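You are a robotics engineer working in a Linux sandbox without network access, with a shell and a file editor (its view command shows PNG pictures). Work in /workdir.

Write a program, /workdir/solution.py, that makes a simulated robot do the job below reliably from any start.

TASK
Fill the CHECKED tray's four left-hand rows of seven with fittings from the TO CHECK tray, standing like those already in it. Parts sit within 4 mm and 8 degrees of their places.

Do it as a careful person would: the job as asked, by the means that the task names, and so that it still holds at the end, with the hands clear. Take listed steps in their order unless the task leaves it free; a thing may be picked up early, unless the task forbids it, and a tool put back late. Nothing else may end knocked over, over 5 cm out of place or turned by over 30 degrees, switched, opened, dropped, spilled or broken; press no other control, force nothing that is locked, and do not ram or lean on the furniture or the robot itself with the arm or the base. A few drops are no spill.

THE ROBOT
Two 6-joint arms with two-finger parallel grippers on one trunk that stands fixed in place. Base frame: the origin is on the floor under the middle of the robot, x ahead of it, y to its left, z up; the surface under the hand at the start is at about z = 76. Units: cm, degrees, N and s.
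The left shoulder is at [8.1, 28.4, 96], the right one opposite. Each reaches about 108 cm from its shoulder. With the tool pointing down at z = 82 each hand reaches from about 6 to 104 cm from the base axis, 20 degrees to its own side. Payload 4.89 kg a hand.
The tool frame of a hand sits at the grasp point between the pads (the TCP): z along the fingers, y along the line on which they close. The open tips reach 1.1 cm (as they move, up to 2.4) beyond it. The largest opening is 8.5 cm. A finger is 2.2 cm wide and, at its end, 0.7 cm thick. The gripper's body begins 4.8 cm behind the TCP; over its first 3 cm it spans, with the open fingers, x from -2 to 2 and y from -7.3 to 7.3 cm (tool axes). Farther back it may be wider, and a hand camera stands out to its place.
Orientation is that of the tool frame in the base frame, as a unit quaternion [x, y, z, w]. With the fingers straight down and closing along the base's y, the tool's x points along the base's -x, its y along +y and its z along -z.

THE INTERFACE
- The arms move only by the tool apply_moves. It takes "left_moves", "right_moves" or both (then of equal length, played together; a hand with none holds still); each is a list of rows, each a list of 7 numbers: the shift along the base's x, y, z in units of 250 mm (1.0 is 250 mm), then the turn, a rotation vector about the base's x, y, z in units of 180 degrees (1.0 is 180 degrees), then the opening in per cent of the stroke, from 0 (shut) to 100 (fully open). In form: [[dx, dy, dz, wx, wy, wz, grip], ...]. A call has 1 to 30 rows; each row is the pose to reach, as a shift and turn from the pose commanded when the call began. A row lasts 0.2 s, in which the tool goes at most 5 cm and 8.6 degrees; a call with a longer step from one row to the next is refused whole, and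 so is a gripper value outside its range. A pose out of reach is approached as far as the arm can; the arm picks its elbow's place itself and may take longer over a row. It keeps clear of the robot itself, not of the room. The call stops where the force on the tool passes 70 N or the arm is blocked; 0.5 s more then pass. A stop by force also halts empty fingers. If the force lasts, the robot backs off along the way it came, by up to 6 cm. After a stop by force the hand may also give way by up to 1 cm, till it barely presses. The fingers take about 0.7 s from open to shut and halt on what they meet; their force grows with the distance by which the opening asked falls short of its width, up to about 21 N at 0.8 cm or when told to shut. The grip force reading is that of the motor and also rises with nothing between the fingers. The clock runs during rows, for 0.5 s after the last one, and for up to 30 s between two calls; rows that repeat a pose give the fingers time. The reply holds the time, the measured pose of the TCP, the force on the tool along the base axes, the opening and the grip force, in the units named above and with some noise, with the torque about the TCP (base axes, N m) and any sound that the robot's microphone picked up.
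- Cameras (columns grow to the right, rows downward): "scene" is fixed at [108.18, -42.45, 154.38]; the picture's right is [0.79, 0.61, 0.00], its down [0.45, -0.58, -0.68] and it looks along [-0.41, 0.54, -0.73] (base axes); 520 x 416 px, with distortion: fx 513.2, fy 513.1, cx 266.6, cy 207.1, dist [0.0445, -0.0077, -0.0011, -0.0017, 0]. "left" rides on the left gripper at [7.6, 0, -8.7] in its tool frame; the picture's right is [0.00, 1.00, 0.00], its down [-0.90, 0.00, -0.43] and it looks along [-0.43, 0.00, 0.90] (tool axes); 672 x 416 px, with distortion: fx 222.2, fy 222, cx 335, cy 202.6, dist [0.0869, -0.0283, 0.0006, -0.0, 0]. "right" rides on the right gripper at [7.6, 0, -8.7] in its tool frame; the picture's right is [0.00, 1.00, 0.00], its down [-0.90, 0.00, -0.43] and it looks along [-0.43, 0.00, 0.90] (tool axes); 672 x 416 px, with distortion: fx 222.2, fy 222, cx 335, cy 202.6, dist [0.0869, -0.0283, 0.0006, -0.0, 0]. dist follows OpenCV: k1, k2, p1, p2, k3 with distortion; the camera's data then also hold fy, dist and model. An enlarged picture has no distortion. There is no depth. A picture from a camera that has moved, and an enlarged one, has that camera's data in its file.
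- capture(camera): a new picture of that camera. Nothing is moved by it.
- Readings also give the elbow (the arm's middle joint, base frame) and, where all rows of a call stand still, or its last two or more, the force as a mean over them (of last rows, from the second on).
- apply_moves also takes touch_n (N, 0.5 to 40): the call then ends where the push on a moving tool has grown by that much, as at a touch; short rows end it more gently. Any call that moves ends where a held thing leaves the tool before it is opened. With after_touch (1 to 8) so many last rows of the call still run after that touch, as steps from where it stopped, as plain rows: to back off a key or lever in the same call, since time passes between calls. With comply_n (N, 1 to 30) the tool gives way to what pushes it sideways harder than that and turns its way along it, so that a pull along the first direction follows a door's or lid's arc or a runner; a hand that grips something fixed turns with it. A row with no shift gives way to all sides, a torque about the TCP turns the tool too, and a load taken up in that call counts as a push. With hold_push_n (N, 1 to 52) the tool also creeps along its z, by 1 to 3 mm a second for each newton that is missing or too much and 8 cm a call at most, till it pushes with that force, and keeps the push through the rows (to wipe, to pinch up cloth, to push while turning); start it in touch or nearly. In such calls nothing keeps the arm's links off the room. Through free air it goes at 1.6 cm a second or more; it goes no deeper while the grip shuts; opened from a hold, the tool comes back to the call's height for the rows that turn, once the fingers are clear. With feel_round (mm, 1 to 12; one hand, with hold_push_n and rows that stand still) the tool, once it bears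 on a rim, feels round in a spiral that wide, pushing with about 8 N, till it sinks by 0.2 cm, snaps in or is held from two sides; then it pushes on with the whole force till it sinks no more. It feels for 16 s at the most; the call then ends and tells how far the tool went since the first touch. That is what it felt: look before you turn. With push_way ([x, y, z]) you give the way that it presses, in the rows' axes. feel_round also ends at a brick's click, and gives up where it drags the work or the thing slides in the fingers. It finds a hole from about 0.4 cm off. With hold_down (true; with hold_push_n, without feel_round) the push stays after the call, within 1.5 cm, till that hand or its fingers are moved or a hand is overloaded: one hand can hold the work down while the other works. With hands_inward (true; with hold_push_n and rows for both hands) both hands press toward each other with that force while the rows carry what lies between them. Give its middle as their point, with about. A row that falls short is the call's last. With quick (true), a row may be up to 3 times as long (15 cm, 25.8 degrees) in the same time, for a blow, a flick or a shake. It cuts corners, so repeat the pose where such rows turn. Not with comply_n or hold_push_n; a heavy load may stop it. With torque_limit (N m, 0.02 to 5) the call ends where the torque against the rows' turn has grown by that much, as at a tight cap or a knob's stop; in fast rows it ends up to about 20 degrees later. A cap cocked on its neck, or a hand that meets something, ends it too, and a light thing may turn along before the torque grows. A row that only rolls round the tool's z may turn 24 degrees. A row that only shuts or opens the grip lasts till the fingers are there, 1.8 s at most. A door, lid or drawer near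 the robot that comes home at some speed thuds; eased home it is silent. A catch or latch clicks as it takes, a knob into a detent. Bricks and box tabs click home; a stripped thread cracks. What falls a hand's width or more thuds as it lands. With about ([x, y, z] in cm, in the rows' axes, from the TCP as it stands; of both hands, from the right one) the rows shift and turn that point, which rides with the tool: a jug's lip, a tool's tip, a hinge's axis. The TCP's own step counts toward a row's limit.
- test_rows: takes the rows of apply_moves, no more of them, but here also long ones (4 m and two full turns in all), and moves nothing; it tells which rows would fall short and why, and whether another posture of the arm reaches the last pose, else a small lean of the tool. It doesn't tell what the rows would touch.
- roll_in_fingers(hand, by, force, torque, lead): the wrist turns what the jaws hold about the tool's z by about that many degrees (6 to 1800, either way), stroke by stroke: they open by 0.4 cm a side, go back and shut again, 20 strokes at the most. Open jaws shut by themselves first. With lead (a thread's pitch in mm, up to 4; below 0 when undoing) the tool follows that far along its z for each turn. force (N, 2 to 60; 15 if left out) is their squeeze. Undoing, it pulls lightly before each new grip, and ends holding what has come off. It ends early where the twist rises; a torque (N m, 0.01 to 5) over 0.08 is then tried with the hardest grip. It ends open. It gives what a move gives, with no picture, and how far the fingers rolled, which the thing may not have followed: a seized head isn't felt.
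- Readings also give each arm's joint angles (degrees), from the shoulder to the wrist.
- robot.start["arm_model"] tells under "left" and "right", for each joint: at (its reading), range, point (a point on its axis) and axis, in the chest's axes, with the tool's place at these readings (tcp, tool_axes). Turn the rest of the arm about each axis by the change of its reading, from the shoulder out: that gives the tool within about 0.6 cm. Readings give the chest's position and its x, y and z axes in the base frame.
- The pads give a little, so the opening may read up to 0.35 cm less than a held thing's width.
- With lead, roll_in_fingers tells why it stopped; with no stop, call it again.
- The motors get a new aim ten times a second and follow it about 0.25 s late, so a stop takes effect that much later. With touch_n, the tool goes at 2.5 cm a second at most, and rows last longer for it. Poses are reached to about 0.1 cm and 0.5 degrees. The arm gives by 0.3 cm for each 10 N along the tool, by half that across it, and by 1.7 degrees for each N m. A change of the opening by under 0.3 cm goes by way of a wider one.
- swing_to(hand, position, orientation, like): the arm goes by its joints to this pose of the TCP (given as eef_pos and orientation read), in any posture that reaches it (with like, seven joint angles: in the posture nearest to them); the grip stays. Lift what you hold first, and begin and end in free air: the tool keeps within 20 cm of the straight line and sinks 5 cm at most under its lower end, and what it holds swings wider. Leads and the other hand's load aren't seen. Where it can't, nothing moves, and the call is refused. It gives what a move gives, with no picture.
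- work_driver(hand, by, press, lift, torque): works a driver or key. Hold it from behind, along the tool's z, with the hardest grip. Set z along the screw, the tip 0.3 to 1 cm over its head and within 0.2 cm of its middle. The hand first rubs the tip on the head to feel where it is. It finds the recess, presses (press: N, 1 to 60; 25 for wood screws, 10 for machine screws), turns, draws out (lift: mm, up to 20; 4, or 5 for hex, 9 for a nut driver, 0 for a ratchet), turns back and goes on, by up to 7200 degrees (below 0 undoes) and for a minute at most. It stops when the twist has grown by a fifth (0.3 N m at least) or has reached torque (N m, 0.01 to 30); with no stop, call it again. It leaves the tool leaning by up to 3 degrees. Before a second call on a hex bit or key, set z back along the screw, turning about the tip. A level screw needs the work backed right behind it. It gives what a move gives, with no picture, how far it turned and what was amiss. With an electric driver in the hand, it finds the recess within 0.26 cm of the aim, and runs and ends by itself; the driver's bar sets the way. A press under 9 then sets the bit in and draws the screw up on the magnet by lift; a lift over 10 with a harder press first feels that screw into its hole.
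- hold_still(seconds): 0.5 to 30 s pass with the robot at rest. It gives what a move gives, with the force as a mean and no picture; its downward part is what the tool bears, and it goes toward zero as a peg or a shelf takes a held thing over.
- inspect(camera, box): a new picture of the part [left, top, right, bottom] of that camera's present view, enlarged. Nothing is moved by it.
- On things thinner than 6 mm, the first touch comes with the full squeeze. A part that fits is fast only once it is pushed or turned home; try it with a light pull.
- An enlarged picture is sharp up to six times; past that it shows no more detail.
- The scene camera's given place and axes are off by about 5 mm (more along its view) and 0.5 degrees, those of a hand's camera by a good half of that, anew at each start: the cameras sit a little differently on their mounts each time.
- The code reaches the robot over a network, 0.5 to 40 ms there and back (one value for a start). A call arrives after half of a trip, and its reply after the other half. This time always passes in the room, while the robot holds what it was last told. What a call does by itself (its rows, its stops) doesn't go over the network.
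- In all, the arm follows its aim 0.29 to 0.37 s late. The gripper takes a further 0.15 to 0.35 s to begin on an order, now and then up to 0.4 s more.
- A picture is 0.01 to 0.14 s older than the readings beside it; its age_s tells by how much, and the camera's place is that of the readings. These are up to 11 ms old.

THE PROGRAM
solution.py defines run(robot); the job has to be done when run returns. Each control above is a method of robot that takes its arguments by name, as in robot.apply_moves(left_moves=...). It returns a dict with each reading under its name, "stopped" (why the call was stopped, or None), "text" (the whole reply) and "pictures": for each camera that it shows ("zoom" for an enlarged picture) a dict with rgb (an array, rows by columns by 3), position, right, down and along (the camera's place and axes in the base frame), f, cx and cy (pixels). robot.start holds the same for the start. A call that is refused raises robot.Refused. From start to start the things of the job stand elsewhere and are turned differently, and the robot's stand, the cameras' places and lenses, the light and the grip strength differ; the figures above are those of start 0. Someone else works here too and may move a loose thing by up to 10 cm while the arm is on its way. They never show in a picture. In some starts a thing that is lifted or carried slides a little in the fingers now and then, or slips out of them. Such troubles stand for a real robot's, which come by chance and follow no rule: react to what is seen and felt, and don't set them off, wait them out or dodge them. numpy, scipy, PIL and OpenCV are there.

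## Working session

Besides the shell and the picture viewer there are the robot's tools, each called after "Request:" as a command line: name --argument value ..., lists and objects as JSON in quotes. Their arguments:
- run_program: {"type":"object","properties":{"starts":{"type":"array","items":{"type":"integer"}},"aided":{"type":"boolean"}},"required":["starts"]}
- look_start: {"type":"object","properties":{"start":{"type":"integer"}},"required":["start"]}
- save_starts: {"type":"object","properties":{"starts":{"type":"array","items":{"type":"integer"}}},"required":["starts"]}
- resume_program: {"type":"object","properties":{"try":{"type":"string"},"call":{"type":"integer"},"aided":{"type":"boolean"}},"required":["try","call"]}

Start 0 reads:
clock: 0.0
left_eef_pos: [69.28, 38.05, 102.08]
left_orientation: [0.0, 1.0, 0.0, 0.0]
left_force: [-0.9, -0.6, -0.2]
left_torque: [-0.02, 0.02, -0.04]
left_gripper_width: 8.48
left_grasp_force: 0.1
left_joint angles: [-8.6, 19.3, 0.0, 85.3, 104.5, 90.0, -8.7]
left_elbow: [19.98, 43.63, 135.87]
right_eef_pos: [54.04, -14.91, 105.18]
right_orientation: [0.0, 1.0, 0.0, 0.0]
right_force: [1.3, 0.6, -0.3]
right_torque: [-0.02, -0.04, 0.01]
right_gripper_width: 8.52
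right_grasp_force: 0.1
right_joint angles: [15.3, 7.1, 0.0, 95.8, 103.0, 90.0, 15.4]
right_elbow: [10.83, -39.89, 138.2]
chest position: [0.02, 0.02, 95.99]
chest axes: [[1.0, -0.0002, 0.0], [0.0002, 1.0, 0.0], [0.0, 0.0, 1.0]]
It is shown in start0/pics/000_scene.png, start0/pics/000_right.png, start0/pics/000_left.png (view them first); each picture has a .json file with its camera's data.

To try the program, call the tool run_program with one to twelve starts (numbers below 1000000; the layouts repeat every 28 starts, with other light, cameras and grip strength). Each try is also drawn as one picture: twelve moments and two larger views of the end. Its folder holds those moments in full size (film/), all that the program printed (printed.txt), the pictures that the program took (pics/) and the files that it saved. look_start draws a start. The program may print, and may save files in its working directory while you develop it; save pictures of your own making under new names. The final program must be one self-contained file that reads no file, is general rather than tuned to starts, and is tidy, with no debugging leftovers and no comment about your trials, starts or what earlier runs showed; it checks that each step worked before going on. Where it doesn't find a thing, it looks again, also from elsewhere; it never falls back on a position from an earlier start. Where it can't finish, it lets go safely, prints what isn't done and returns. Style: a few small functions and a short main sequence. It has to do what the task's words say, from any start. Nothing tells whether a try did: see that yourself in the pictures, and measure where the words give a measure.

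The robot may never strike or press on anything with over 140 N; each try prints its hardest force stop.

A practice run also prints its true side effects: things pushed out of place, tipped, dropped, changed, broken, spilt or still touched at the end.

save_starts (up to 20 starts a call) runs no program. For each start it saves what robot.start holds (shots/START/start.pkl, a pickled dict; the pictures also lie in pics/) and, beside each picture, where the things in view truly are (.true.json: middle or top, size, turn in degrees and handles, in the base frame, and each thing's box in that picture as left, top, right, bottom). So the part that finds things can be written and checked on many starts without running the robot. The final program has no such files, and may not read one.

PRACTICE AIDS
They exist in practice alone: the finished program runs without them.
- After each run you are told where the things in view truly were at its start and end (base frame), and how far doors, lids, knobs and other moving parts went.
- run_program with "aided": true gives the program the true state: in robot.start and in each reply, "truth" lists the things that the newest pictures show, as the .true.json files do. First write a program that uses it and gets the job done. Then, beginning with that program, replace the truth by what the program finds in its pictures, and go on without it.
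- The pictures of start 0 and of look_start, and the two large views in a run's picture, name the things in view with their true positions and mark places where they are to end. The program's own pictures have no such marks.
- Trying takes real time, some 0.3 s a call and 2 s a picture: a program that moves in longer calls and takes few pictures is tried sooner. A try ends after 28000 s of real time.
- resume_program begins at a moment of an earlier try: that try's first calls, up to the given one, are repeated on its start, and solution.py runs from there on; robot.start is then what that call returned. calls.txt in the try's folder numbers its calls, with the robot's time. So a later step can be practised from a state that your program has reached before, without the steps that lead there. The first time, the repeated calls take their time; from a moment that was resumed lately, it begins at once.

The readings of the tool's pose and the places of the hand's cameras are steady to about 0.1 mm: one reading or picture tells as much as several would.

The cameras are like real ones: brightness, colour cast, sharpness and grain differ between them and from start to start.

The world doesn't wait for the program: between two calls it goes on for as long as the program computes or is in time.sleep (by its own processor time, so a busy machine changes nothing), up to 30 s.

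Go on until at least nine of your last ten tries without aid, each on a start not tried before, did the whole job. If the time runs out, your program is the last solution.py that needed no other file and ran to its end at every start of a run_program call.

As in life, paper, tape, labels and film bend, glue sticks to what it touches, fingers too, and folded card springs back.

```bash
cd /workdir; ls -laR . | head -50; cat start0/pics/*.json; nproc; python3 -V; pip list 2>/dev/null
```

```text
.:
total 16
drwxr-xr-x  4 agent agent 4096 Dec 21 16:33 .
drwxr-xr-x 22 root  root  4096 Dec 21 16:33 ..
drwxr-xr-x  2 agent agent 4096 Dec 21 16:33 pics
drwxr-xr-x  3 agent agent 4096 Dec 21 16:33 start0

./pics:
total 8
drwxr-xr-x 2 agent agent 4096 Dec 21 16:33 .
drwxr-xr-x 4 agent agent 4096 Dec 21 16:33 ..

./start0:
total 12
drwxr-xr-x 3 agent agent 4096 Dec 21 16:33 .
drwxr-xr-x 4 agent agent 4096 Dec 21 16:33 ..
drwxr-xr-x 2 agent agent 4096 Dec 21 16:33 pics

./start0/pics:
total 1096
drwxr-xr-x 2 agent agent   4096 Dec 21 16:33 .
drwxr-xr-x 3 agent agent   4096 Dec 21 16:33 ..
-rw-r--r-- 1 agent agent    269 Jan  1  1970 000_left.json
-rw-r--r-- 1 agent agent 381521 Jan  1  1970 000_left.png
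-rw-r--r-- 1 agent agent    269 Jan  1  1970 000_right.json
-rw-r--r-- 1 agent agent 360659 Jan  1  1970 000_right.png
-rw-r--r-- 1 agent agent    277 Jan  1  1970 000_scene.json
-rw-r--r-- 1 agent agent 348465 Jan  1  1970 000_scene.png
{"position": [61.69, 38.04, 110.74], "right": [0.0004, 1.0, 0.0011], "down": [0.9026, -0.0008, 0.4303], "along": [0.4303, 0.0008, -0.9026], "f": 222.2, "cx": 335.0, "cy": 202.6, "fy": 222.0, "dist": [0.0869, -0.0283, 0.0006, -0.0, 0], "model": "radial", "age_s": 0.032}{"position": [46.35, -14.97, 113.9], "right": [0.0002, 1.0, 0.0017], "down": [0.9025, -0.0009, 0.4306], "along": [0.4306, 0.0014, -0.9025], "f": 222.2, "cx": 335.0, "cy": 202.6, "fy": 222.0, "dist": [0.0869, -0.0283, 0.0006, -0.0, 0], "model": "radial", "age_s": 0.025}{"position": [108.18, -42.45, 154.38], "right": [0.7936, 0.6085, 0.0], "down": [0.4462, -0.5819, -0.6799], "along": [-0.4137, 0.5395, -0.7333], "f": 513.2, "cx": 266.6, "cy": 207.1, "fy": 513.1, "dist": [0.0445, -0.0077, -0.0011, -0.0017, 0], "model": "radial", "age_s": 0.059}2
Python 3.13.15
```

View /workdir/start0/pics/000_scene.png

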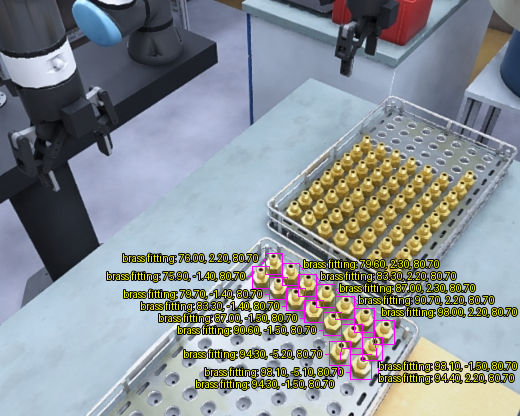

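View /workdir/start0/pics/000_right.png

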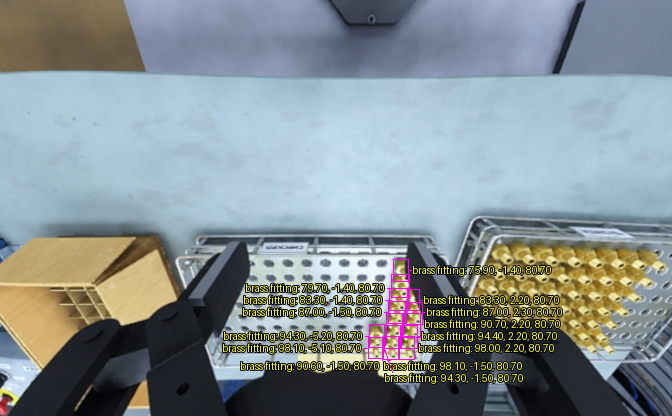

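View /workdir/start0/pics/000_left.png

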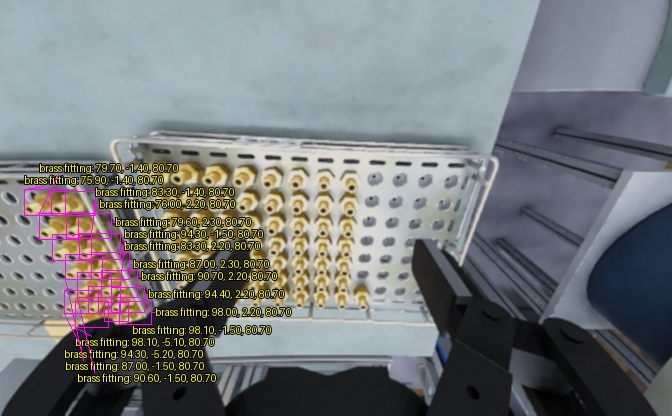

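Request:
save_starts --starts '[0,1,2,3,4,5,6,7,8,9,10,11,12,13]'

```text
shots/0: start.pkl, pics/000_scene.true.json, pics/000_right.true.json, pics/000_left.true.json
shots/1: start.pkl, pics/000_scene.true.json, pics/000_right.true.json, pics/000_left.true.json
shots/2: start.pkl, pics/000_scene.true.json, pics/000_right.true.json, pics/000_left.true.json
shots/3: start.pkl, pics/000_scene.true.json, pics/000_right.true.json, pics/000_left.true.json
shots/4: start.pkl, pics/000_scene.true.json, pics/000_right.true.json, pics/000_left.true.json
shots/5: start.pkl, pics/000_scene.true.json, pics/000_right.true.json, pics/000_left.true.json
shots/6: start.pkl, pics/000_scene.true.json, pics/000_right.true.json, pics/000_left.true.json
shots/7: start.pkl, pics/000_scene.true.json, pics/000_right.true.json, pics/000_left.true.json
shots/8: start.pkl, pics/000_scene.true.json, pics/000_right.true.json, pics/000_left.true.json
shots/9: start.pkl, pics/000_scene.true.json, pics/000_right.true.json, pics/000_left.true.json
shots/10: start.pkl, pics/000_scene.true.json, pics/000_right.true.json, pics/000_left.true.json
shots/11: start.pkl, pics/000_scene.true.json, pics/000_right.true.json, pics/000_left.true.json
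shots/12: start.pkl, pics/000_scene.true.json, pics/000_right.true.json, pics/000_left.true.json
shots/13: start.pkl, pics/000_scene.true.json, pics/000_right.true.json, pics/000_left.true.json
```

Request:
look_start --start 1

```text
clock: 0.0
left_eef_pos: [56.63, 36.59, 112.44]
left_orientation: [0.0, 1.0, 0.0, 0.0]
left_force: [0.0, -0.1, 0.2]
left_torque: [0.02, 0.0, -0.01]
left_gripper_width: 8.5
left_grasp_force: 0.2
left_joint angles: [-9.2, -0.1, 0.0, 92.8, 92.7, 90.0, -9.2]
left_elbow: [6.41, 41.05, 138.65]
right_eef_pos: [53.86, -15.48, 108.44]
right_orientation: [0.0, 1.0, 0.0, 0.0]
right_force: [-0.2, 0.0, -0.5]
right_torque: [-0.03, 0.01, 0.03]
right_gripper_width: 8.52
right_grasp_force: 0.1
right_joint angles: [14.8, 5.8, 0.0, 92.6, 98.3, 90.0, 14.8]
right_elbow: [10.11, -40.07, 138.25]
chest position: [0.0, 0.01, 96.0]
chest axes: [[1.0, 0.0, 0.0], [0.0, 1.0, 0.0], [0.0, 0.0, 1.0]]
pictures: runs/002_start1/pics/000_scene.png, runs/002_start1/pics/000_right.png, runs/002_start1/pics/000_left.png
```

Request:
save_starts --starts '[14,15,16,17,18,19,20,21,22,23,24,25,26,27]'

```text
shots/14: start.pkl, pics/000_scene.true.json, pics/000_right.true.json, pics/000_left.true.json
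shots/15: start.pkl, pics/000_scene.true.json, pics/000_right.true.json, pics/000_left.true.json
shots/16: start.pkl, pics/000_scene.true.json, pics/000_right.true.json, pics/000_left.true.json
shots/17: start.pkl, pics/000_scene.true.json, pics/000_right.true.json, pics/000_left.true.json
shots/18: start.pkl, pics/000_scene.true.json, pics/000_right.true.json, pics/000_left.true.json
shots/19: start.pkl, pics/000_scene.true.json, pics/000_right.true.json, pics/000_left.true.json
shots/20: start.pkl, pics/000_scene.true.json, pics/000_right.true.json, pics/000_left.true.json
shots/21: start.pkl, pics/000_scene.true.json, pics/000_right.true.json, pics/000_left.true.json
shots/22: start.pkl, pics/000_scene.true.json, pics/000_right.true.json, pics/000_left.true.json
shots/23: start.pkl, pics/000_scene.true.json, pics/000_right.true.json, pics/000_left.true.json
shots/24: start.pkl, pics/000_scene.true.json, pics/000_right.true.json, pics/000_left.true.json
shots/25: start.pkl, pics/000_scene.true.json, pics/000_right.true.json, pics/000_left.true.json
shots/26: start.pkl, pics/000_scene.true.json, pics/000_right.true.json, pics/000_left.true.json
shots/27: start.pkl, pics/000_scene.true.json, pics/000_right.true.json, pics/000_left.true.json
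```

```bash
cd /workdir; ls shots/0/pics; cat shots/0/pics/000_scene.true.json; python3 -c "
import pickle
d=pickle.load(open('shots/0/start.pkl','rb'))
for k,v in d.items():
    if k=='pictures':
        for c,p in v.items(): print(c,{a:(b if a!='rgb' else b.shape) for a,b in p.items()})
    else: print(k,v)
"; python3 -c "
import cv2,scipy,numpy;print(cv2.__version__,scipy.__version__,numpy.__version__)"; python3 -c "import matplotlib"; python3 -c "import sklearn"; python3 -c "import torch"; which gcc g++; free -g
```

```text
000_left.json
000_left.png
000_left.true.json
000_right.json
000_right.png
000_right.true.json
000_scene.json
000_scene.png
000_scene.true.json
{"time_s": 0.0, "things": [{"name": "brass fitting", "centre": [98.0, 2.2, 80.7], "size": [3.0, 2.6, 5.0], "yaw": 86.0, "tilt": 0, "foot_top_z": [78.2, 83.2], "box": [373, 320, 394, 344]}, {"name": "brass fitting", "centre": [98.1, -1.5, 80.7], "size": [3.0, 2.6, 5.0], "yaw": 35.0, "tilt": 0, "foot_top_z": [78.2, 83.2], "box": [362, 337, 382, 360]}, {"name": "brass fitting", "centre": [98.1, -5.1, 80.7], "size": [3.0, 2.6, 5.0], "yaw": 79.0, "tilt": 0, "foot_top_z": [78.2, 83.2], "box": [350, 354, 371, 379]}, {"name": "brass fitting", "centre": [94.3, -5.2, 80.7], "size": [3.0, 2.6, 5.0], "yaw": -77.0, "tilt": 0, "foot_top_z": [78.2, 83.2], "box": [329, 341, 350, 365]}, {"name": "brass fitting", "centre": [76.0, 2.2, 80.7], "size": [3.0, 2.6, 5.0], "yaw": -26.0, "tilt": 0, "foot_top_z": [78.2, 83.2], "box": [265, 253, 282, 274]}, {"name": "brass fitting", "centre": [79.6, 2.3, 80.7], "size": [3.0, 2.6, 5.0], "yaw": -150.0, "tilt": 0, "foot_top_z": [78.2, 83.2], "box": [282, 263, 299, 285]}, {"name": "brass fitting", "centre": [83.3, 2.2, 80.7], "size": [3.0, 2.6, 5.0], "yaw": 160.0, "tilt": 0, "foot_top_z":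 [78.2, 83.2], "box": [298, 274, 316, 296]}, {"name": "brass fitting", "centre": [87.0, 2.3, 80.7], "size": [3.0, 2.6, 5.0], "yaw": -28.0, "tilt": 0, "foot_top_z": [78.2, 83.2], "box": [316, 284, 335, 307]}, {"name": "brass fitting", "centre": [90.7, 2.2, 80.7], "size": [3.0, 2.6, 5.0], "yaw": -31.0, "tilt": 0, "foot_top_z": [78.2, 83.2], "box": [335, 296, 354, 319]}, {"name": "brass fitting", "centre": [94.4, 2.2, 80.7], "size": [3.0, 2.6, 5.0], "yaw": 144.0, "tilt": 0, "foot_top_z": [78.2, 83.2], "box": [354, 308, 374, 332]}, {"name": "brass fitting", "centre": [75.9, -1.4, 80.7], "size": [3.0, 2.6, 5.0], "yaw": -139.0, "tilt": 0, "foot_top_z": [78.2, 83.2], "box": [252, 266, 269, 288]}, {"name": "brass fitting", "centre": [79.7, -1.4, 80.7], "size": [3.0, 2.6, 5.0], "yaw": 159.0, "tilt": 0, "foot_top_z": [78.2, 83.2], "box": [269, 277, 287, 299]}, {"name": "brass fitting", "centre": [83.3, -1.4, 80.7], "size": [3.0, 2.6, 5.0], "yaw": -142.0, "tilt": 0, "foot_top_z": [78.2, 83.2], "box": [286, 288, 305, 310]}, {"name": "brass fitting", "centre": [87.0, -1.5, 80.7], "size": [3.0, 2.6, 5.0], "yaw": -85.0, "tilt": 0, "foot_top_z": [78.2, 83.2], "box": [304, 300, 323, 322]}, {"name": "brass fitting", "centre": [90.6, -1.5, 80.7], "size": [3.0, 2.6, 5.0], "yaw": 143.0, "tilt": 0, "foot_top_z": [78.2, 83.2], "box": [323, 312, 341, 335]}, {"name": "brass fitting", "centre": [94.3, -1.5, 80.7], "size": [3.0, 2.6, 5.0], "yaw": 144.0, "tilt": 0, "foot_top_z": [78.2, 83.2], "box": [341, 324, 362, 348]}]}stopped None
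text clock: 0.0
left_eef_pos: [69.28, 38.05, 102.08]
left_orientation: [0.0, 1.0, 0.0, 0.0]
left_force: [-0.9, -0.6, -0.2]
left_torque: [-0.02, 0.02, -0.04]
left_gripper_width: 8.48
left_grasp_force: 0.1
left_joint angles: [-8.6, 19.3, 0.0, 85.3, 104.5, 90.0, -8.7]
left_elbow: [19.98, 43.63, 135.87]
right_eef_pos: [54.04, -14.91, 105.18]
right_orientation: [0.0, 1.0, 0.0, 0.0]
right_force: [1.3, 0.6, -0.3]
right_torque: [-0.02, -0.04, 0.01]
right_gripper_width: 8.52
right_grasp_force: 0.1
right_joint angles: [15.3, 7.1, 0.0, 95.8, 103.0, 90.0, 15.4]
right_elbow: [10.83, -39.89, 138.2]
chest position: [0.02, 0.02, 95.99]
chest axes: [[1.0, -0.0002, 0.0], [0.0002, 1.0, 0.0], [0.0, 0.0, 1.0]]
clock 0.0
left_eef_pos [69.28, 38.05, 102.08]
left_orientation [0.0, 1.0, 0.0, 0.0]
left_force [-0.9, -0.6, -0.2]
left_torque [-0.02, 0.02, -0.04]
left_gripper_width 8.48
left_grasp_force 0.1
left_joint angles [-8.6, 19.3, 0.0, 85.3, 104.5, 90.0, -8.7]
left_elbow [19.98, 43.63, 135.87]
right_eef_pos [54.04, -14.91, 105.18]
right_orientation [0.0, 1.0, 0.0, 0.0]
right_force [1.3, 0.6, -0.3]
right_torque [-0.02, -0.04, 0.01]
right_gripper_width 8.52
right_grasp_force 0.1
right_joint angles [15.3, 7.1, 0.0, 95.8, 103.0, 90.0, 15.4]
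right_elbow [10.83, -39.89, 138.2]
chest position [0.02, 0.02, 95.99]
chest axes [[1.0, -0.0002, 0.0], [0.0002, 1.0, 0.0], [0.0, 0.0, 1.0]]
scene {'position': array([108.18, -42.45, 154.38]), 'right': array([0.7936, 0.6085, 0.    ]), 'down': array([ 0.4462, -0.5819, -0.6799]), 'along': array([-0.4137,  0.5395, -0.7333]), 'f': 513.2, 'cx': 266.6, 'cy': 207.1, 'fy': 513.1, 'dist': array([ 0.0445, -0.0077, -0.0011, -0.0017,  0.    ]), 'model': 'radial', 'age_s': 0.059, 'rgb': (416, 520, 3)}
right {'position': array([ 46.35, -14.97, 113.9 ]), 'right': array([2.0e-04, 1.0e+00, 1.7e-03]), 'down': array([ 9.025e-01, -9.000e-04,  4.306e-01]), 'along': array([ 0.4306,  0.0014, -0.9025]), 'f': 222.2, 'cx': 335.0, 'cy': 202.6, 'fy': 222.0, 'dist': array([ 0.0869, -0.0283,  0.0006, -0.    ,  0.    ]), 'model': 'radial', 'age_s': 0.025, 'rgb': (416, 672, 3)}
left {'position': array([ 61.69,  38.04, 110.74]), 'right': array([4.0e-04, 1.0e+00, 1.1e-03]), 'down': array([ 9.026e-01, -8.000e-04,  4.303e-01]), 'along': array([ 4.303e-01,  8.000e-04, -9.026e-01]), 'f': 222.2, 'cx': 335.0, 'cy': 202.6, 'fy': 222.0, 'dist': array([ 0.0869, -0.0283,  0.0006, -0.    ,  0.    ]), 'model': 'radial', 'age_s': 0.032, 'rgb': (416, 672, 3)}
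arm_model {'left': {'at': [-8.65, 19.26, 0.0, 85.27, 104.54, 89.98, -8.66], 'range': [[-170.0, 170.0], [-95.0, 112.0], [0.0, 0.0], [2.0, 164.0], [-66.0, 273.0], [-170.0, 170.0], [-175.0, 175.0]], 'point': [[6.0, 42.0, 0.0], [8.08, 28.36, 0.0], [8.08, 28.36, 0.0], [19.97, 43.42, 40.12], [57.48, 49.12, 30.29], [59.39, 36.57, 30.29], [69.28, 38.07, 20.29]], 'axis': [[0.0, 0.0, -1.0], [-0.1504, 0.9886, 0.0], [0.0, 0.0, 0.0], [-0.1504, 0.9886, 0.0], [0.1504, -0.9886, 0.0], [0.9886, 0.1504, 0.0001], [-0.0001, 0.0003, 1.0]], 'slides': [False, False, False, False, False, False, False], 'tcp': [69.28, 38.06, 6.08], 'tool_axes': [[-1.0, 0.0001, -0.0001], [0.0001, 1.0, -0.0003], [0.0001, -0.0003, -1.0]]}, 'right': {'at': [15.35, 7.12, 0.0, 95.81, 102.97, 89.97, 15.37], 'range': [[-170.0, 170.0], [-95.0, 112.0], [0.0, 0.0], [2.0, 164.0], [-66.0, 273.0], [-170.0, 170.0], [-175.0, 175.0]], 'point': [[6.0, -42.0, 0.0], [2.35, -28.69, 0.0], [2.35, -28.69, 0.0], [10.9, -39.93, 42.17], [47.74, -29.82, 33.4], [44.38, -17.57, 33.4], [54.03, -14.92, 23.4]], 'axis': [[0.0, 0.0, 1.0], [-0.2647, 0.9643, 0.0], [0.0, 0.0, 0.0], [-0.2647, 0.9643, 0.0], [0.2647, -0.9643, 0.0], [-0.9643, -0.2647, -0.0006], [0.0004, 0.0006, -1.0]], 'slides': [False, False, False, False, False, False, False], 'tcp': [54.03, -14.91, 9.2], 'tool_axes': [[-1.0, 0.0004, -0.0004], [0.0004, 1.0, 0.0006], [0.0004, 0.0006, -1.0]]}}
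4.12.0 1.16.1 2.3.5
               total        used        free      shared  buff/cache   available
Mem:               3           0           3           0           0           3
Swap:              0           0           0Traceback (most recent call last):
  File "<string>", line 1, in <module>
    import matplotlib
ModuleNotFoundError: No module named 'matplotlib'
Traceback (most recent call last):
  File "<string>", line 1, in <module>
    import sklearn
ModuleNotFoundError: No module named 'sklearn'
Traceback (most recent call last):
  File "<string>", line 1, in <module>
    import torch
ModuleNotFoundError: No module named 'torch'
which: no gcc in (/usr/local/sbin:/usr/local/bin:/usr/sbin:/usr/bin:/sbin:/bin)
which: no g++ in (/usr/local/sbin:/usr/local/bin:/usr/sbin:/usr/bin:/sbin:/bin)
```

```bash
cd /workdir; mkdir -p dev view; cat > dev/mont.py <<'E'
import pickle,cv2,numpy as np,json
for g in range(0,28,4):
    rows=[]
    for s in range(g,g+4):
        d=pickle.load(open(f'shots/{s}/start.pkl','rb'))
        im=np.hstack([d['pictures'][c]['rgb'] for c in ('scene','right','left')]).copy()
        cv2.putText(im,str(s),(5,25),0,1,(255,0,0),2)
        rows.append(im)
    cv2.imwrite(f'view/m{g}.png',np.vstack(rows)[...,::-1])
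for s in range(28):
    d=pickle.load(open(f'shots/{s}/start.pkl','rb'))
    th={}
    for c in ('scene','right','left'):
        for t in json.load(open(f'shots/{s}/pics/000_{c}.true.json'))['things']:
            th[tuple(t['centre'])]=t
    P=np.array(list(th)) if th else np.zeros((1,3))
    print(s,len(th),set((t['name'],tuple(t['size'])) for t in th.values()),P.min(0),P.max(0),d['left_eef_pos'],d['right_eef_pos'],d['pictures']['scene']['position'],d['chest position'])
E
python3 dev/mont.py
```

```text
0 16 {('brass fitting', (3.0, 2.6, 5.0))} [75.9 -5.2 80.7] [98.1  2.3 80.7] [69.28, 38.05, 102.08] [54.04, -14.91, 105.18] [108.18 -42.45 154.38] [0.02, 0.02, 95.99]
1 16 {('brass fitting', (3.0, 2.6, 5.0))} [70.9 -0.2 80.7] [93.1  7.3 80.7] [56.63, 36.59, 112.44] [53.86, -15.48, 108.44] [137.41  19.57 151.68] [0.0, 0.01, 96.0]
2 16 {('brass fitting', (3.0, 2.6, 5.0))} [ 60.9 -10.2  80.7] [83.1 -2.7 80.7] [60.75, 30.94, 105.46] [62.39, -25.49, 105.02] [ 97.97  59.15 148.89] [-0.01, 0.01, 95.99]
3 16 {('brass fitting', (3.0, 2.6, 5.0))} [ 70.9 -15.2  80.7] [93.1 -7.7 80.7] [61.85, 19.07, 105.36] [66.69, -27.03, 105.08] [ 85.21  47.94 165.08] [0.01, 0.03, 96.0]
4 16 {('brass fitting', (3.0, 2.6, 5.0))} [60.9  4.8 80.7] [83.1 12.3 80.7] [59.69, 34.11, 106.2] [54.01, -15.01, 105.78] [100.73  79.9  143.8 ] [-0.01, 0.01, 96.0]
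5 16 {('brass fitting', (3.0, 2.6, 5.0))} [ 60.9 -10.2  80.7] [83.1 -2.7 80.7] [53.53, 16.6, 110.13] [63.71, -20.53, 107.74] [ 87.    67.25 147.74] [0.01, -0.0, 96.0]
6 16 {('brass fitting', (3.0, 2.6, 5.0))} [ 65.9 -15.2  80.7] [88.1 -7.7 80.7] [52.58, 19.4, 102.16] [51.85, -29.05, 109.88] [ 77.28  57.92 155.02] [0.01, -0.0, 96.0]
7 16 {('brass fitting', (3.0, 2.6, 5.0))} [ 70.9 -10.2  80.7] [93.1 -2.7 80.7] [61.94, 21.4, 107.23] [66.1, -25.71, 102.23] [ 98.7   46.94 165.28] [0.01, 0.02, 96.01]
8 16 {('brass fitting', (3.0, 2.6, 5.0))} [60.9 -0.2 80.7] [83.1  7.3 80.7] [50.79, 23.67, 110.95] [52.75, -18.91, 110.81] [ 85.78 -60.1  141.21] [-0.02, 0.01, 96.0]
9 16 {('brass fitting', (3.0, 2.6, 5.0))} [75.9  4.8 80.7] [98.1 12.3 80.7] [64.39, 36.26, 110.51] [53.36, -17.06, 111.24] [ 81.02  74.5  163.95] [0.01, -0.0, 95.99]
10 16 {('brass fitting', (3.0, 2.6, 5.0))} [ 55.9 -15.2  80.7] [78.1 -7.7 80.7] [55.07, 22.48, 105.15] [58.86, -35.99, 105.2] [118.65 -26.75 153.12] [0.0, 0.03, 95.99]
11 16 {('brass fitting', (3.0, 2.6, 5.0))} [ 65.9 -10.2  80.7] [88.1 -2.7 80.7] [55.98, 26.13, 102.9] [52.04, -20.83, 106.55] [ 81.76  73.32 141.38] [0.0, -0.0, 95.99]
12 16 {('brass fitting', (3.0, 2.6, 5.0))} [65.9 -0.2 80.7] [88.1  7.3 80.7] [66.71, 36.32, 104.3] [57.89, -19.29, 105.84] [120.19  11.54 163.9 ] [-0.0, -0.0, 96.0]
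13 16 {('brass fitting', (3.0, 2.6, 5.0))} [70.9 -5.2 80.7] [93.1  2.3 80.7] [69.85, 37.87, 101.94] [61.21, -17.49, 111.09] [138.22  -9.35 147.05] [0.0, -0.02, 95.99]
14 16 {('brass fitting', (3.0, 2.6, 5.0))} [ 70.9 -10.2  80.7] [93.1 -2.7 80.7] [63.2, 32.58, 105.35] [67.1, -35.61, 103.46] [108.34  57.32 150.89] [0.0, -0.0, 96.01]
15 16 {('brass fitting', (3.0, 2.6, 5.0))} [75.9 -0.2 80.7] [98.1  7.3 80.7] [54.3, 32.85, 103.82] [55.12, -10.3, 110.49] [112.07  55.98 160.83] [-0.01, 0.03, 96.01]
16 16 {('brass fitting', (3.0, 2.6, 5.0))} [ 65.9 -10.2  80.7] [88.1 -2.7 80.7] [64.35, 29.73, 111.2] [55.31, -29.39, 101.84] [108.11  48.26 156.28] [0.0, 0.0, 95.99]
17 16 {('brass fitting', (3.0, 2.6, 5.0))} [75.9 -5.2 80.7] [98.1  2.3 80.7] [51.14, 22.95, 112.32] [52.27, -20.26, 101.94] [110.5  -30.25 161.92] [0.01, 0.01, 96.0]
18 16 {('brass fitting', (3.0, 2.6, 5.0))} [ 55.9 -15.2  80.7] [78.1 -7.7 80.7] [60.6, 25.34, 106.27] [51.96, -21.01, 108.99] [114.29  -7.88 159.04] [-0.01, -0.01, 96.0]
19 16 {('brass fitting', (3.0, 2.6, 5.0))} [65.9 -0.2 80.7] [88.1  7.3 80.7] [63.48, 45.56, 109.44] [52.67, -19.15, 105.12] [100.75  59.48 158.73] [-0.01, -0.01, 96.0]
20 16 {('brass fitting', (3.0, 2.6, 5.0))} [60.9  4.8 80.7] [83.1 12.3 80.7] [54.53, 30.6, 103.65] [54.15, -14.47, 108.06] [112.95  -3.32 164.37] [-0.01, -0.02, 96.0]
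21 16 {('brass fitting', (3.0, 2.6, 5.0))} [70.9  4.8 80.7] [93.1 12.3 80.7] [51.67, 34.04, 104.09] [60.61, -13.5, 102.98] [ 98.58 -47.82 149.2 ] [0.02, 0.01, 95.99]
22 16 {('brass fitting', (3.0, 2.6, 5.0))} [70.9 -5.2 80.7] [93.1  2.3 80.7] [60.37, 22.48, 109.87] [55.67, -24.94, 104.05] [103.92 -59.81 137.36] [-0.0, 0.0, 95.99]
23 16 {('brass fitting', (3.0, 2.6, 5.0))} [70.9 -5.2 80.7] [93.1  2.3 80.7] [58.68, 26.27, 110.08] [66.22, -24.53, 105.17] [133.28 -16.56 149.95] [0.01, -0.01, 96.0]
24 16 {('brass fitting', (3.0, 2.6, 5.0))} [ 55.9 -10.2  80.7] [78.1 -2.7 80.7] [52.75, 18.91, 106.9] [68.64, -26.75, 104.95] [118.24 -36.21 144.1 ] [0.02, -0.01, 96.01]
25 16 {('brass fitting', (3.0, 2.6, 5.0))} [65.9 -0.2 80.7] [88.1  7.3 80.7] [60.6, 34.04, 103.43] [67.67, -23.31, 102.72] [138.05  15.8  147.29] [-0.0, 0.01, 96.02]
26 16 {('brass fitting', (3.0, 2.6, 5.0))} [60.9 -0.2 80.7] [83.1  7.3 80.7] [65.77, 39.57, 109.64] [54.88, -11.33, 112.32] [135.39  -3.32 140.67] [0.01, -0.02, 96.02]
27 16 {('brass fitting', (3.0, 2.6, 5.0))} [ 65.9 -10.2  80.7] [88.1 -2.7 80.7] [64.19, 30.68, 110.8] [59.89, -27.62, 108.56] [113.47  47.93 151.08] [-0.0, -0.01, 95.99]
```

View /workdir/view/m0.png

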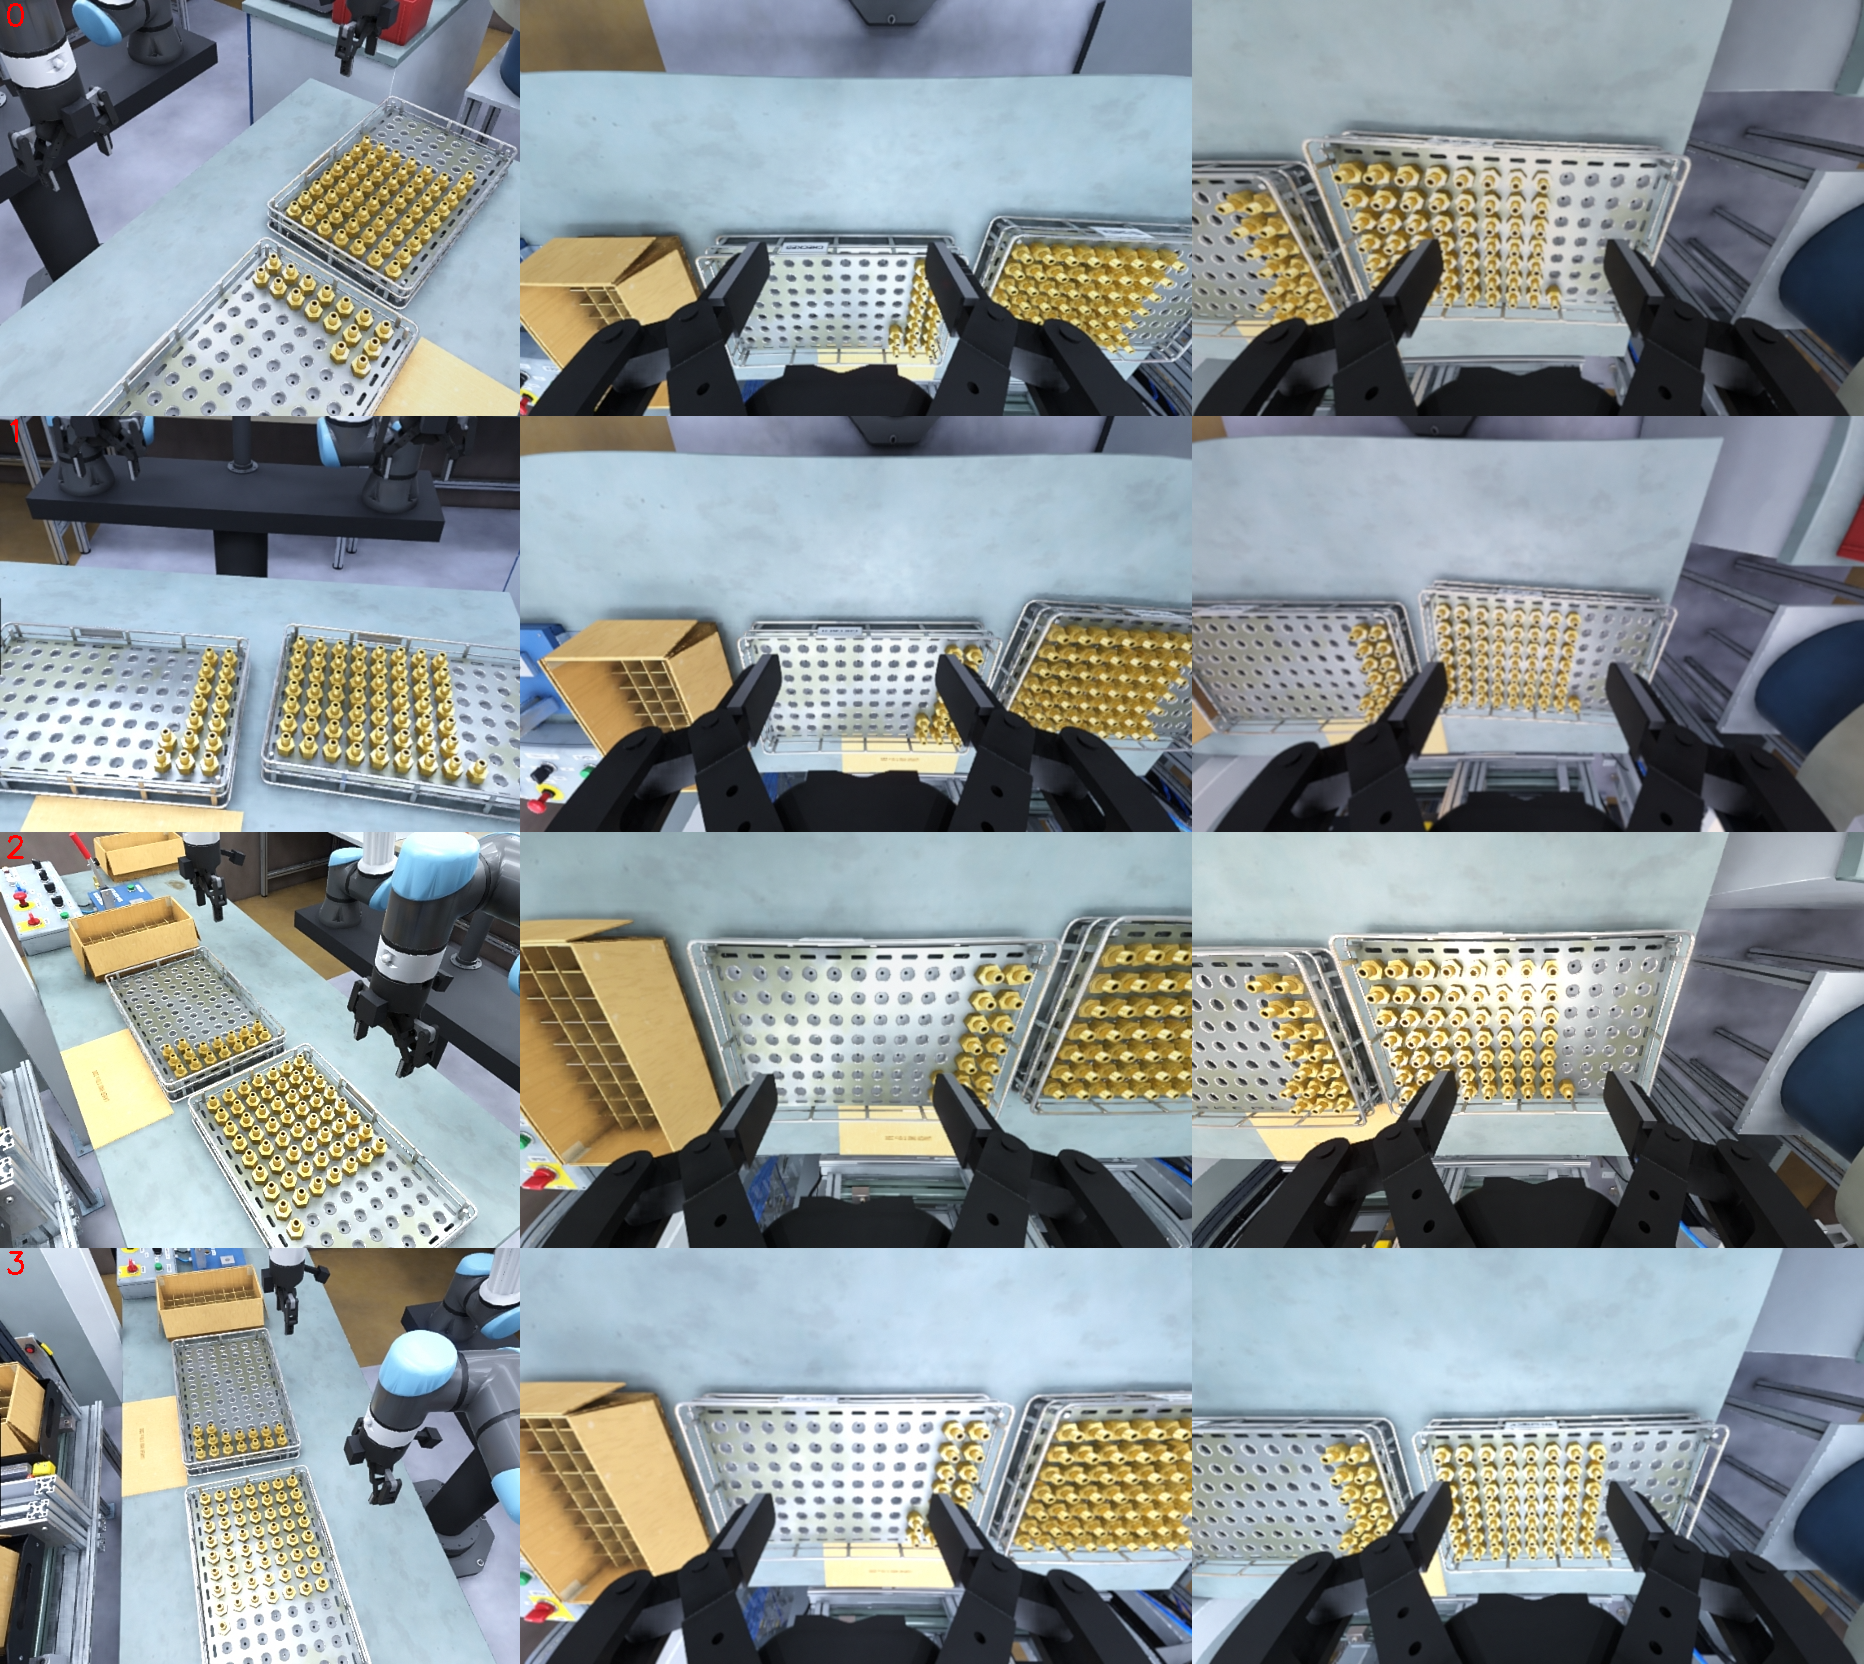

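```bash
cd /workdir; python3 - <<'E'
import pickle,cv2,numpy as np,json
ims=[]
for s in range(4,28):
    d=pickle.load(open(f'shots/{s}/start.pkl','rb'))
    im=d['pictures']['left']['rgb'][60:380,60:612].copy()
    im=cv2.resize(im,None,fx=.75,fy=.75,interpolation=cv2.INTER_AREA)
    cv2.putText(im,str(s),(5,25),0,1,(255,0,0),2)
    ims.append(im)
cv2.imwrite('view/a.png',np.vstack([np.hstack(ims[i:i+4]) for i in range(0,24,4)])[...,::-1])
for s in range(28):
    th={}
    for c in ('scene','right','left'):
        for t in json.load(open(f'shots/{s}/pics/000_{c}.true.json'))['things']:
            th[tuple(t['centre'])]=t
    d=pickle.load(open(f'shots/{s}/start.pkl','rb'))
    print(s,[t['yaw'] for t in th.values()][:4],[ (c,d['pictures'][c]['f'],d['pictures'][c]['rgb'].shape) for c in ('left','right')])
E
```

```text
0 [86.0, 35.0, 79.0, -77.0] [('left', 222.2, (416, 672, 3)), ('right', 222.2, (416, 672, 3))]
1 [86.0, 35.0, 79.0, -77.0] [('left', 222.2, (416, 672, 3)), ('right', 222.2, (416, 672, 3))]
2 [86.0, 35.0, 79.0, -77.0] [('left', 222.2, (416, 672, 3)), ('right', 222.2, (416, 672, 3))]
3 [86.0, 35.0, 79.0, -77.0] [('left', 222.2, (416, 672, 3)), ('right', 222.2, (416, 672, 3))]
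4 [86.0, 35.0, 79.0, -77.0] [('left', 222.2, (416, 672, 3)), ('right', 222.2, (416, 672, 3))]
5 [86.0, 35.0, 79.0, -77.0] [('left', 222.2, (416, 672, 3)), ('right', 222.2, (416, 672, 3))]
6 [86.0, 35.0, 79.0, -77.0] [('left', 222.2, (416, 672, 3)), ('right', 222.2, (416, 672, 3))]
7 [86.0, 35.0, 79.0, -77.0] [('left', 222.2, (416, 672, 3)), ('right', 222.2, (416, 672, 3))]
8 [86.0, 35.0, 79.0, -77.0] [('left', 222.2, (416, 672, 3)), ('right', 222.2, (416, 672, 3))]
9 [86.0, 35.0, 79.0, -77.0] [('left', 222.2, (416, 672, 3)), ('right', 222.2, (416, 672, 3))]
10 [86.0, 35.0, 79.0, -77.0] [('left', 222.2, (416, 672, 3)), ('right', 222.2, (416, 672, 3))]
11 [86.0, 35.0, 79.0, -77.0] [('left', 222.2, (416, 672, 3)), ('right', 222.2, (416, 672, 3))]
12 [86.0, 35.0, 79.0, -77.0] [('left', 222.2, (416, 672, 3)), ('right', 222.2, (416, 672, 3))]
13 [86.0, 35.0, 79.0, -77.0] [('left', 222.2, (416, 672, 3)), ('right', 222.2, (416, 672, 3))]
14 [86.0, 35.0, 79.0, -77.0] [('left', 222.2, (416, 672, 3)), ('right', 222.2, (416, 672, 3))]
15 [86.0, 35.0, 79.0, -77.0] [('left', 222.2, (416, 672, 3)), ('right', 222.2, (416, 672, 3))]
16 [86.0, 35.0, 79.0, -77.0] [('left', 222.2, (416, 672, 3)), ('right', 222.2, (416, 672, 3))]
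17 [86.0, 35.0, 79.0, -77.0] [('left', 222.2, (416, 672, 3)), ('right', 222.2, (416, 672, 3))]
18 [86.0, 35.0, 79.0, -77.0] [('left', 222.2, (416, 672, 3)), ('right', 222.2, (416, 672, 3))]
19 [86.0, 35.0, 79.0, -77.0] [('left', 222.2, (416, 672, 3)), ('right', 222.2, (416, 672, 3))]
20 [86.0, 35.0, 79.0, -77.0] [('left', 222.2, (416, 672, 3)), ('right', 222.2, (416, 672, 3))]
21 [86.0, 35.0, 79.0, -77.0] [('left', 222.2, (416, 672, 3)), ('right', 222.2, (416, 672, 3))]
22 [86.0, 35.0, 79.0, -77.0] [('left', 222.2, (416, 672, 3)), ('right', 222.2, (416, 672, 3))]
23 [86.0, 35.0, 79.0, -77.0] [('left', 222.2, (416, 672, 3)), ('right', 222.2, (416, 672, 3))]
24 [86.0, 35.0, 79.0, -77.0] [('left', 222.2, (416, 672, 3)), ('right', 222.2, (416, 672, 3))]
25 [86.0, 35.0, 79.0, -77.0] [('left', 222.2, (416, 672, 3)), ('right', 222.2, (416, 672, 3))]
26 [86.0, 35.0, 79.0, -77.0] [('left', 222.2, (416, 672, 3)), ('right', 222.2, (416, 672, 3))]
27 [86.0, 35.0, 79.0, -77.0] [('left', 222.2, (416, 672, 3)), ('right', 222.2, (416, 672, 3))]
```

View /workdir/view/a.png

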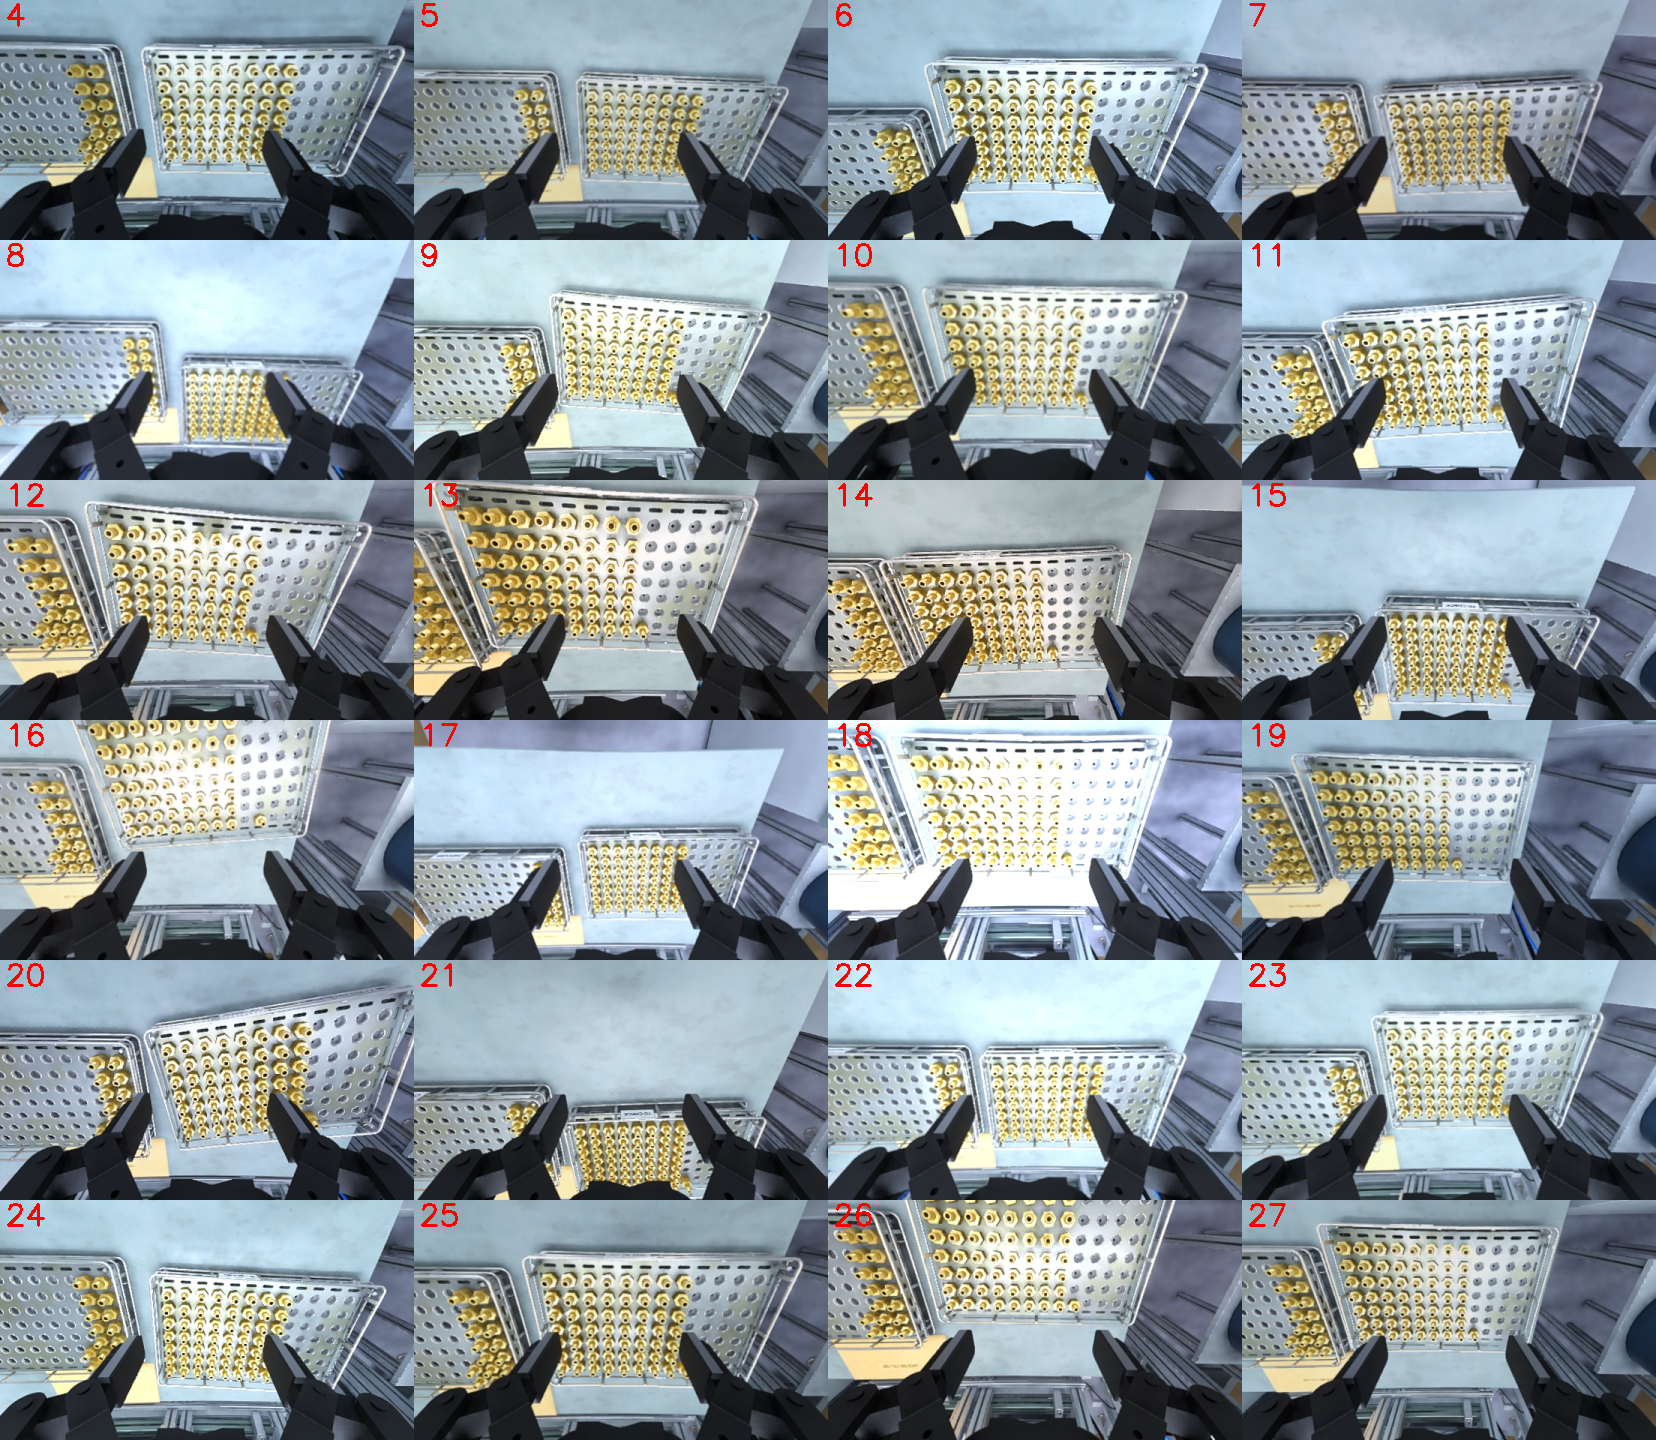

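```bash
cd /workdir; cat > dev/lib.py <<'E'
import numpy as np, pickle
from scipy.spatial.transform import Rotation as Rot
DOWN=Rot.from_quat([0,1,0,0])
class Arm:
    def __init__(s,robot,side):
        s.r=robot;s.side=side;s.last=robot.start
        s.p=np.array(robot.start[side+'_eef_pos'],float);s.R=Rot.from_quat(robot.start[side+'_orientation']);s.g=100
    def go(s,p,R=None,g=None,step=4.5,hold=0,**k):
        p=np.array(p,float);R=s.R if R is None else R
        if g is not None:s.g=g
        d=p-s.p;w=(R*s.R.inv()).as_rotvec(degrees=True)
        n=max(1,int(np.ceil(max(np.linalg.norm(d)/step,np.linalg.norm(w)/8))))
        rows=[[*(d*i/n/25),*(w*i/n/180),s.g] for i in range(1,n+1)]
        rows+=rows[-1:]*hold
        s.last=s.r.apply_moves(**{s.side+'_moves':[[float(v) for v in r] for r in rows]},**k)
        s.p=p;s.R=R
        return s.last
def yaw(a,pitch=0): return Rot.from_euler('z',a,degrees=True)*Rot.from_euler('y',pitch,degrees=True)*DOWN
E
cat dev/lib.py > solution.py; cat >> solution.py <<'E'
def run(robot):
    a=Arm(robot,'left');out=[]
    def snap(zoom=False):
        r=robot.capture(camera='left');out.append(r)
        if zoom: out.append(robot.inspect(camera='left',box=[250,150,420,290]))
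    r=a.go([85,30,100],yaw(0));print(r['text'],r.keys(),r['pictures'].keys());snap()
    a.go([88,38,92],yaw(0));snap(True)
    a.go([75,42,88],yaw(0),g=30,hold=3);snap(True)
    a.go([75,-5,100],yaw(0));snap()
    a.go([88,-5,92],yaw(0));snap(True)
    r=a.go([72,-5,88],yaw(0,-40));print(r['text']);snap(True)
    a.go([85,-12,92],yaw(0));
    r=a.go([85,-12,88],yaw(90,-45));print(r['text']);snap(True)
    out.append(robot.inspect(camera='scene',box=[300,310,420,400]))
    print(out[-1]['text'])
    pickle.dump(out,open('out.pkl','wb'))
E
```

```text
(no output)
```

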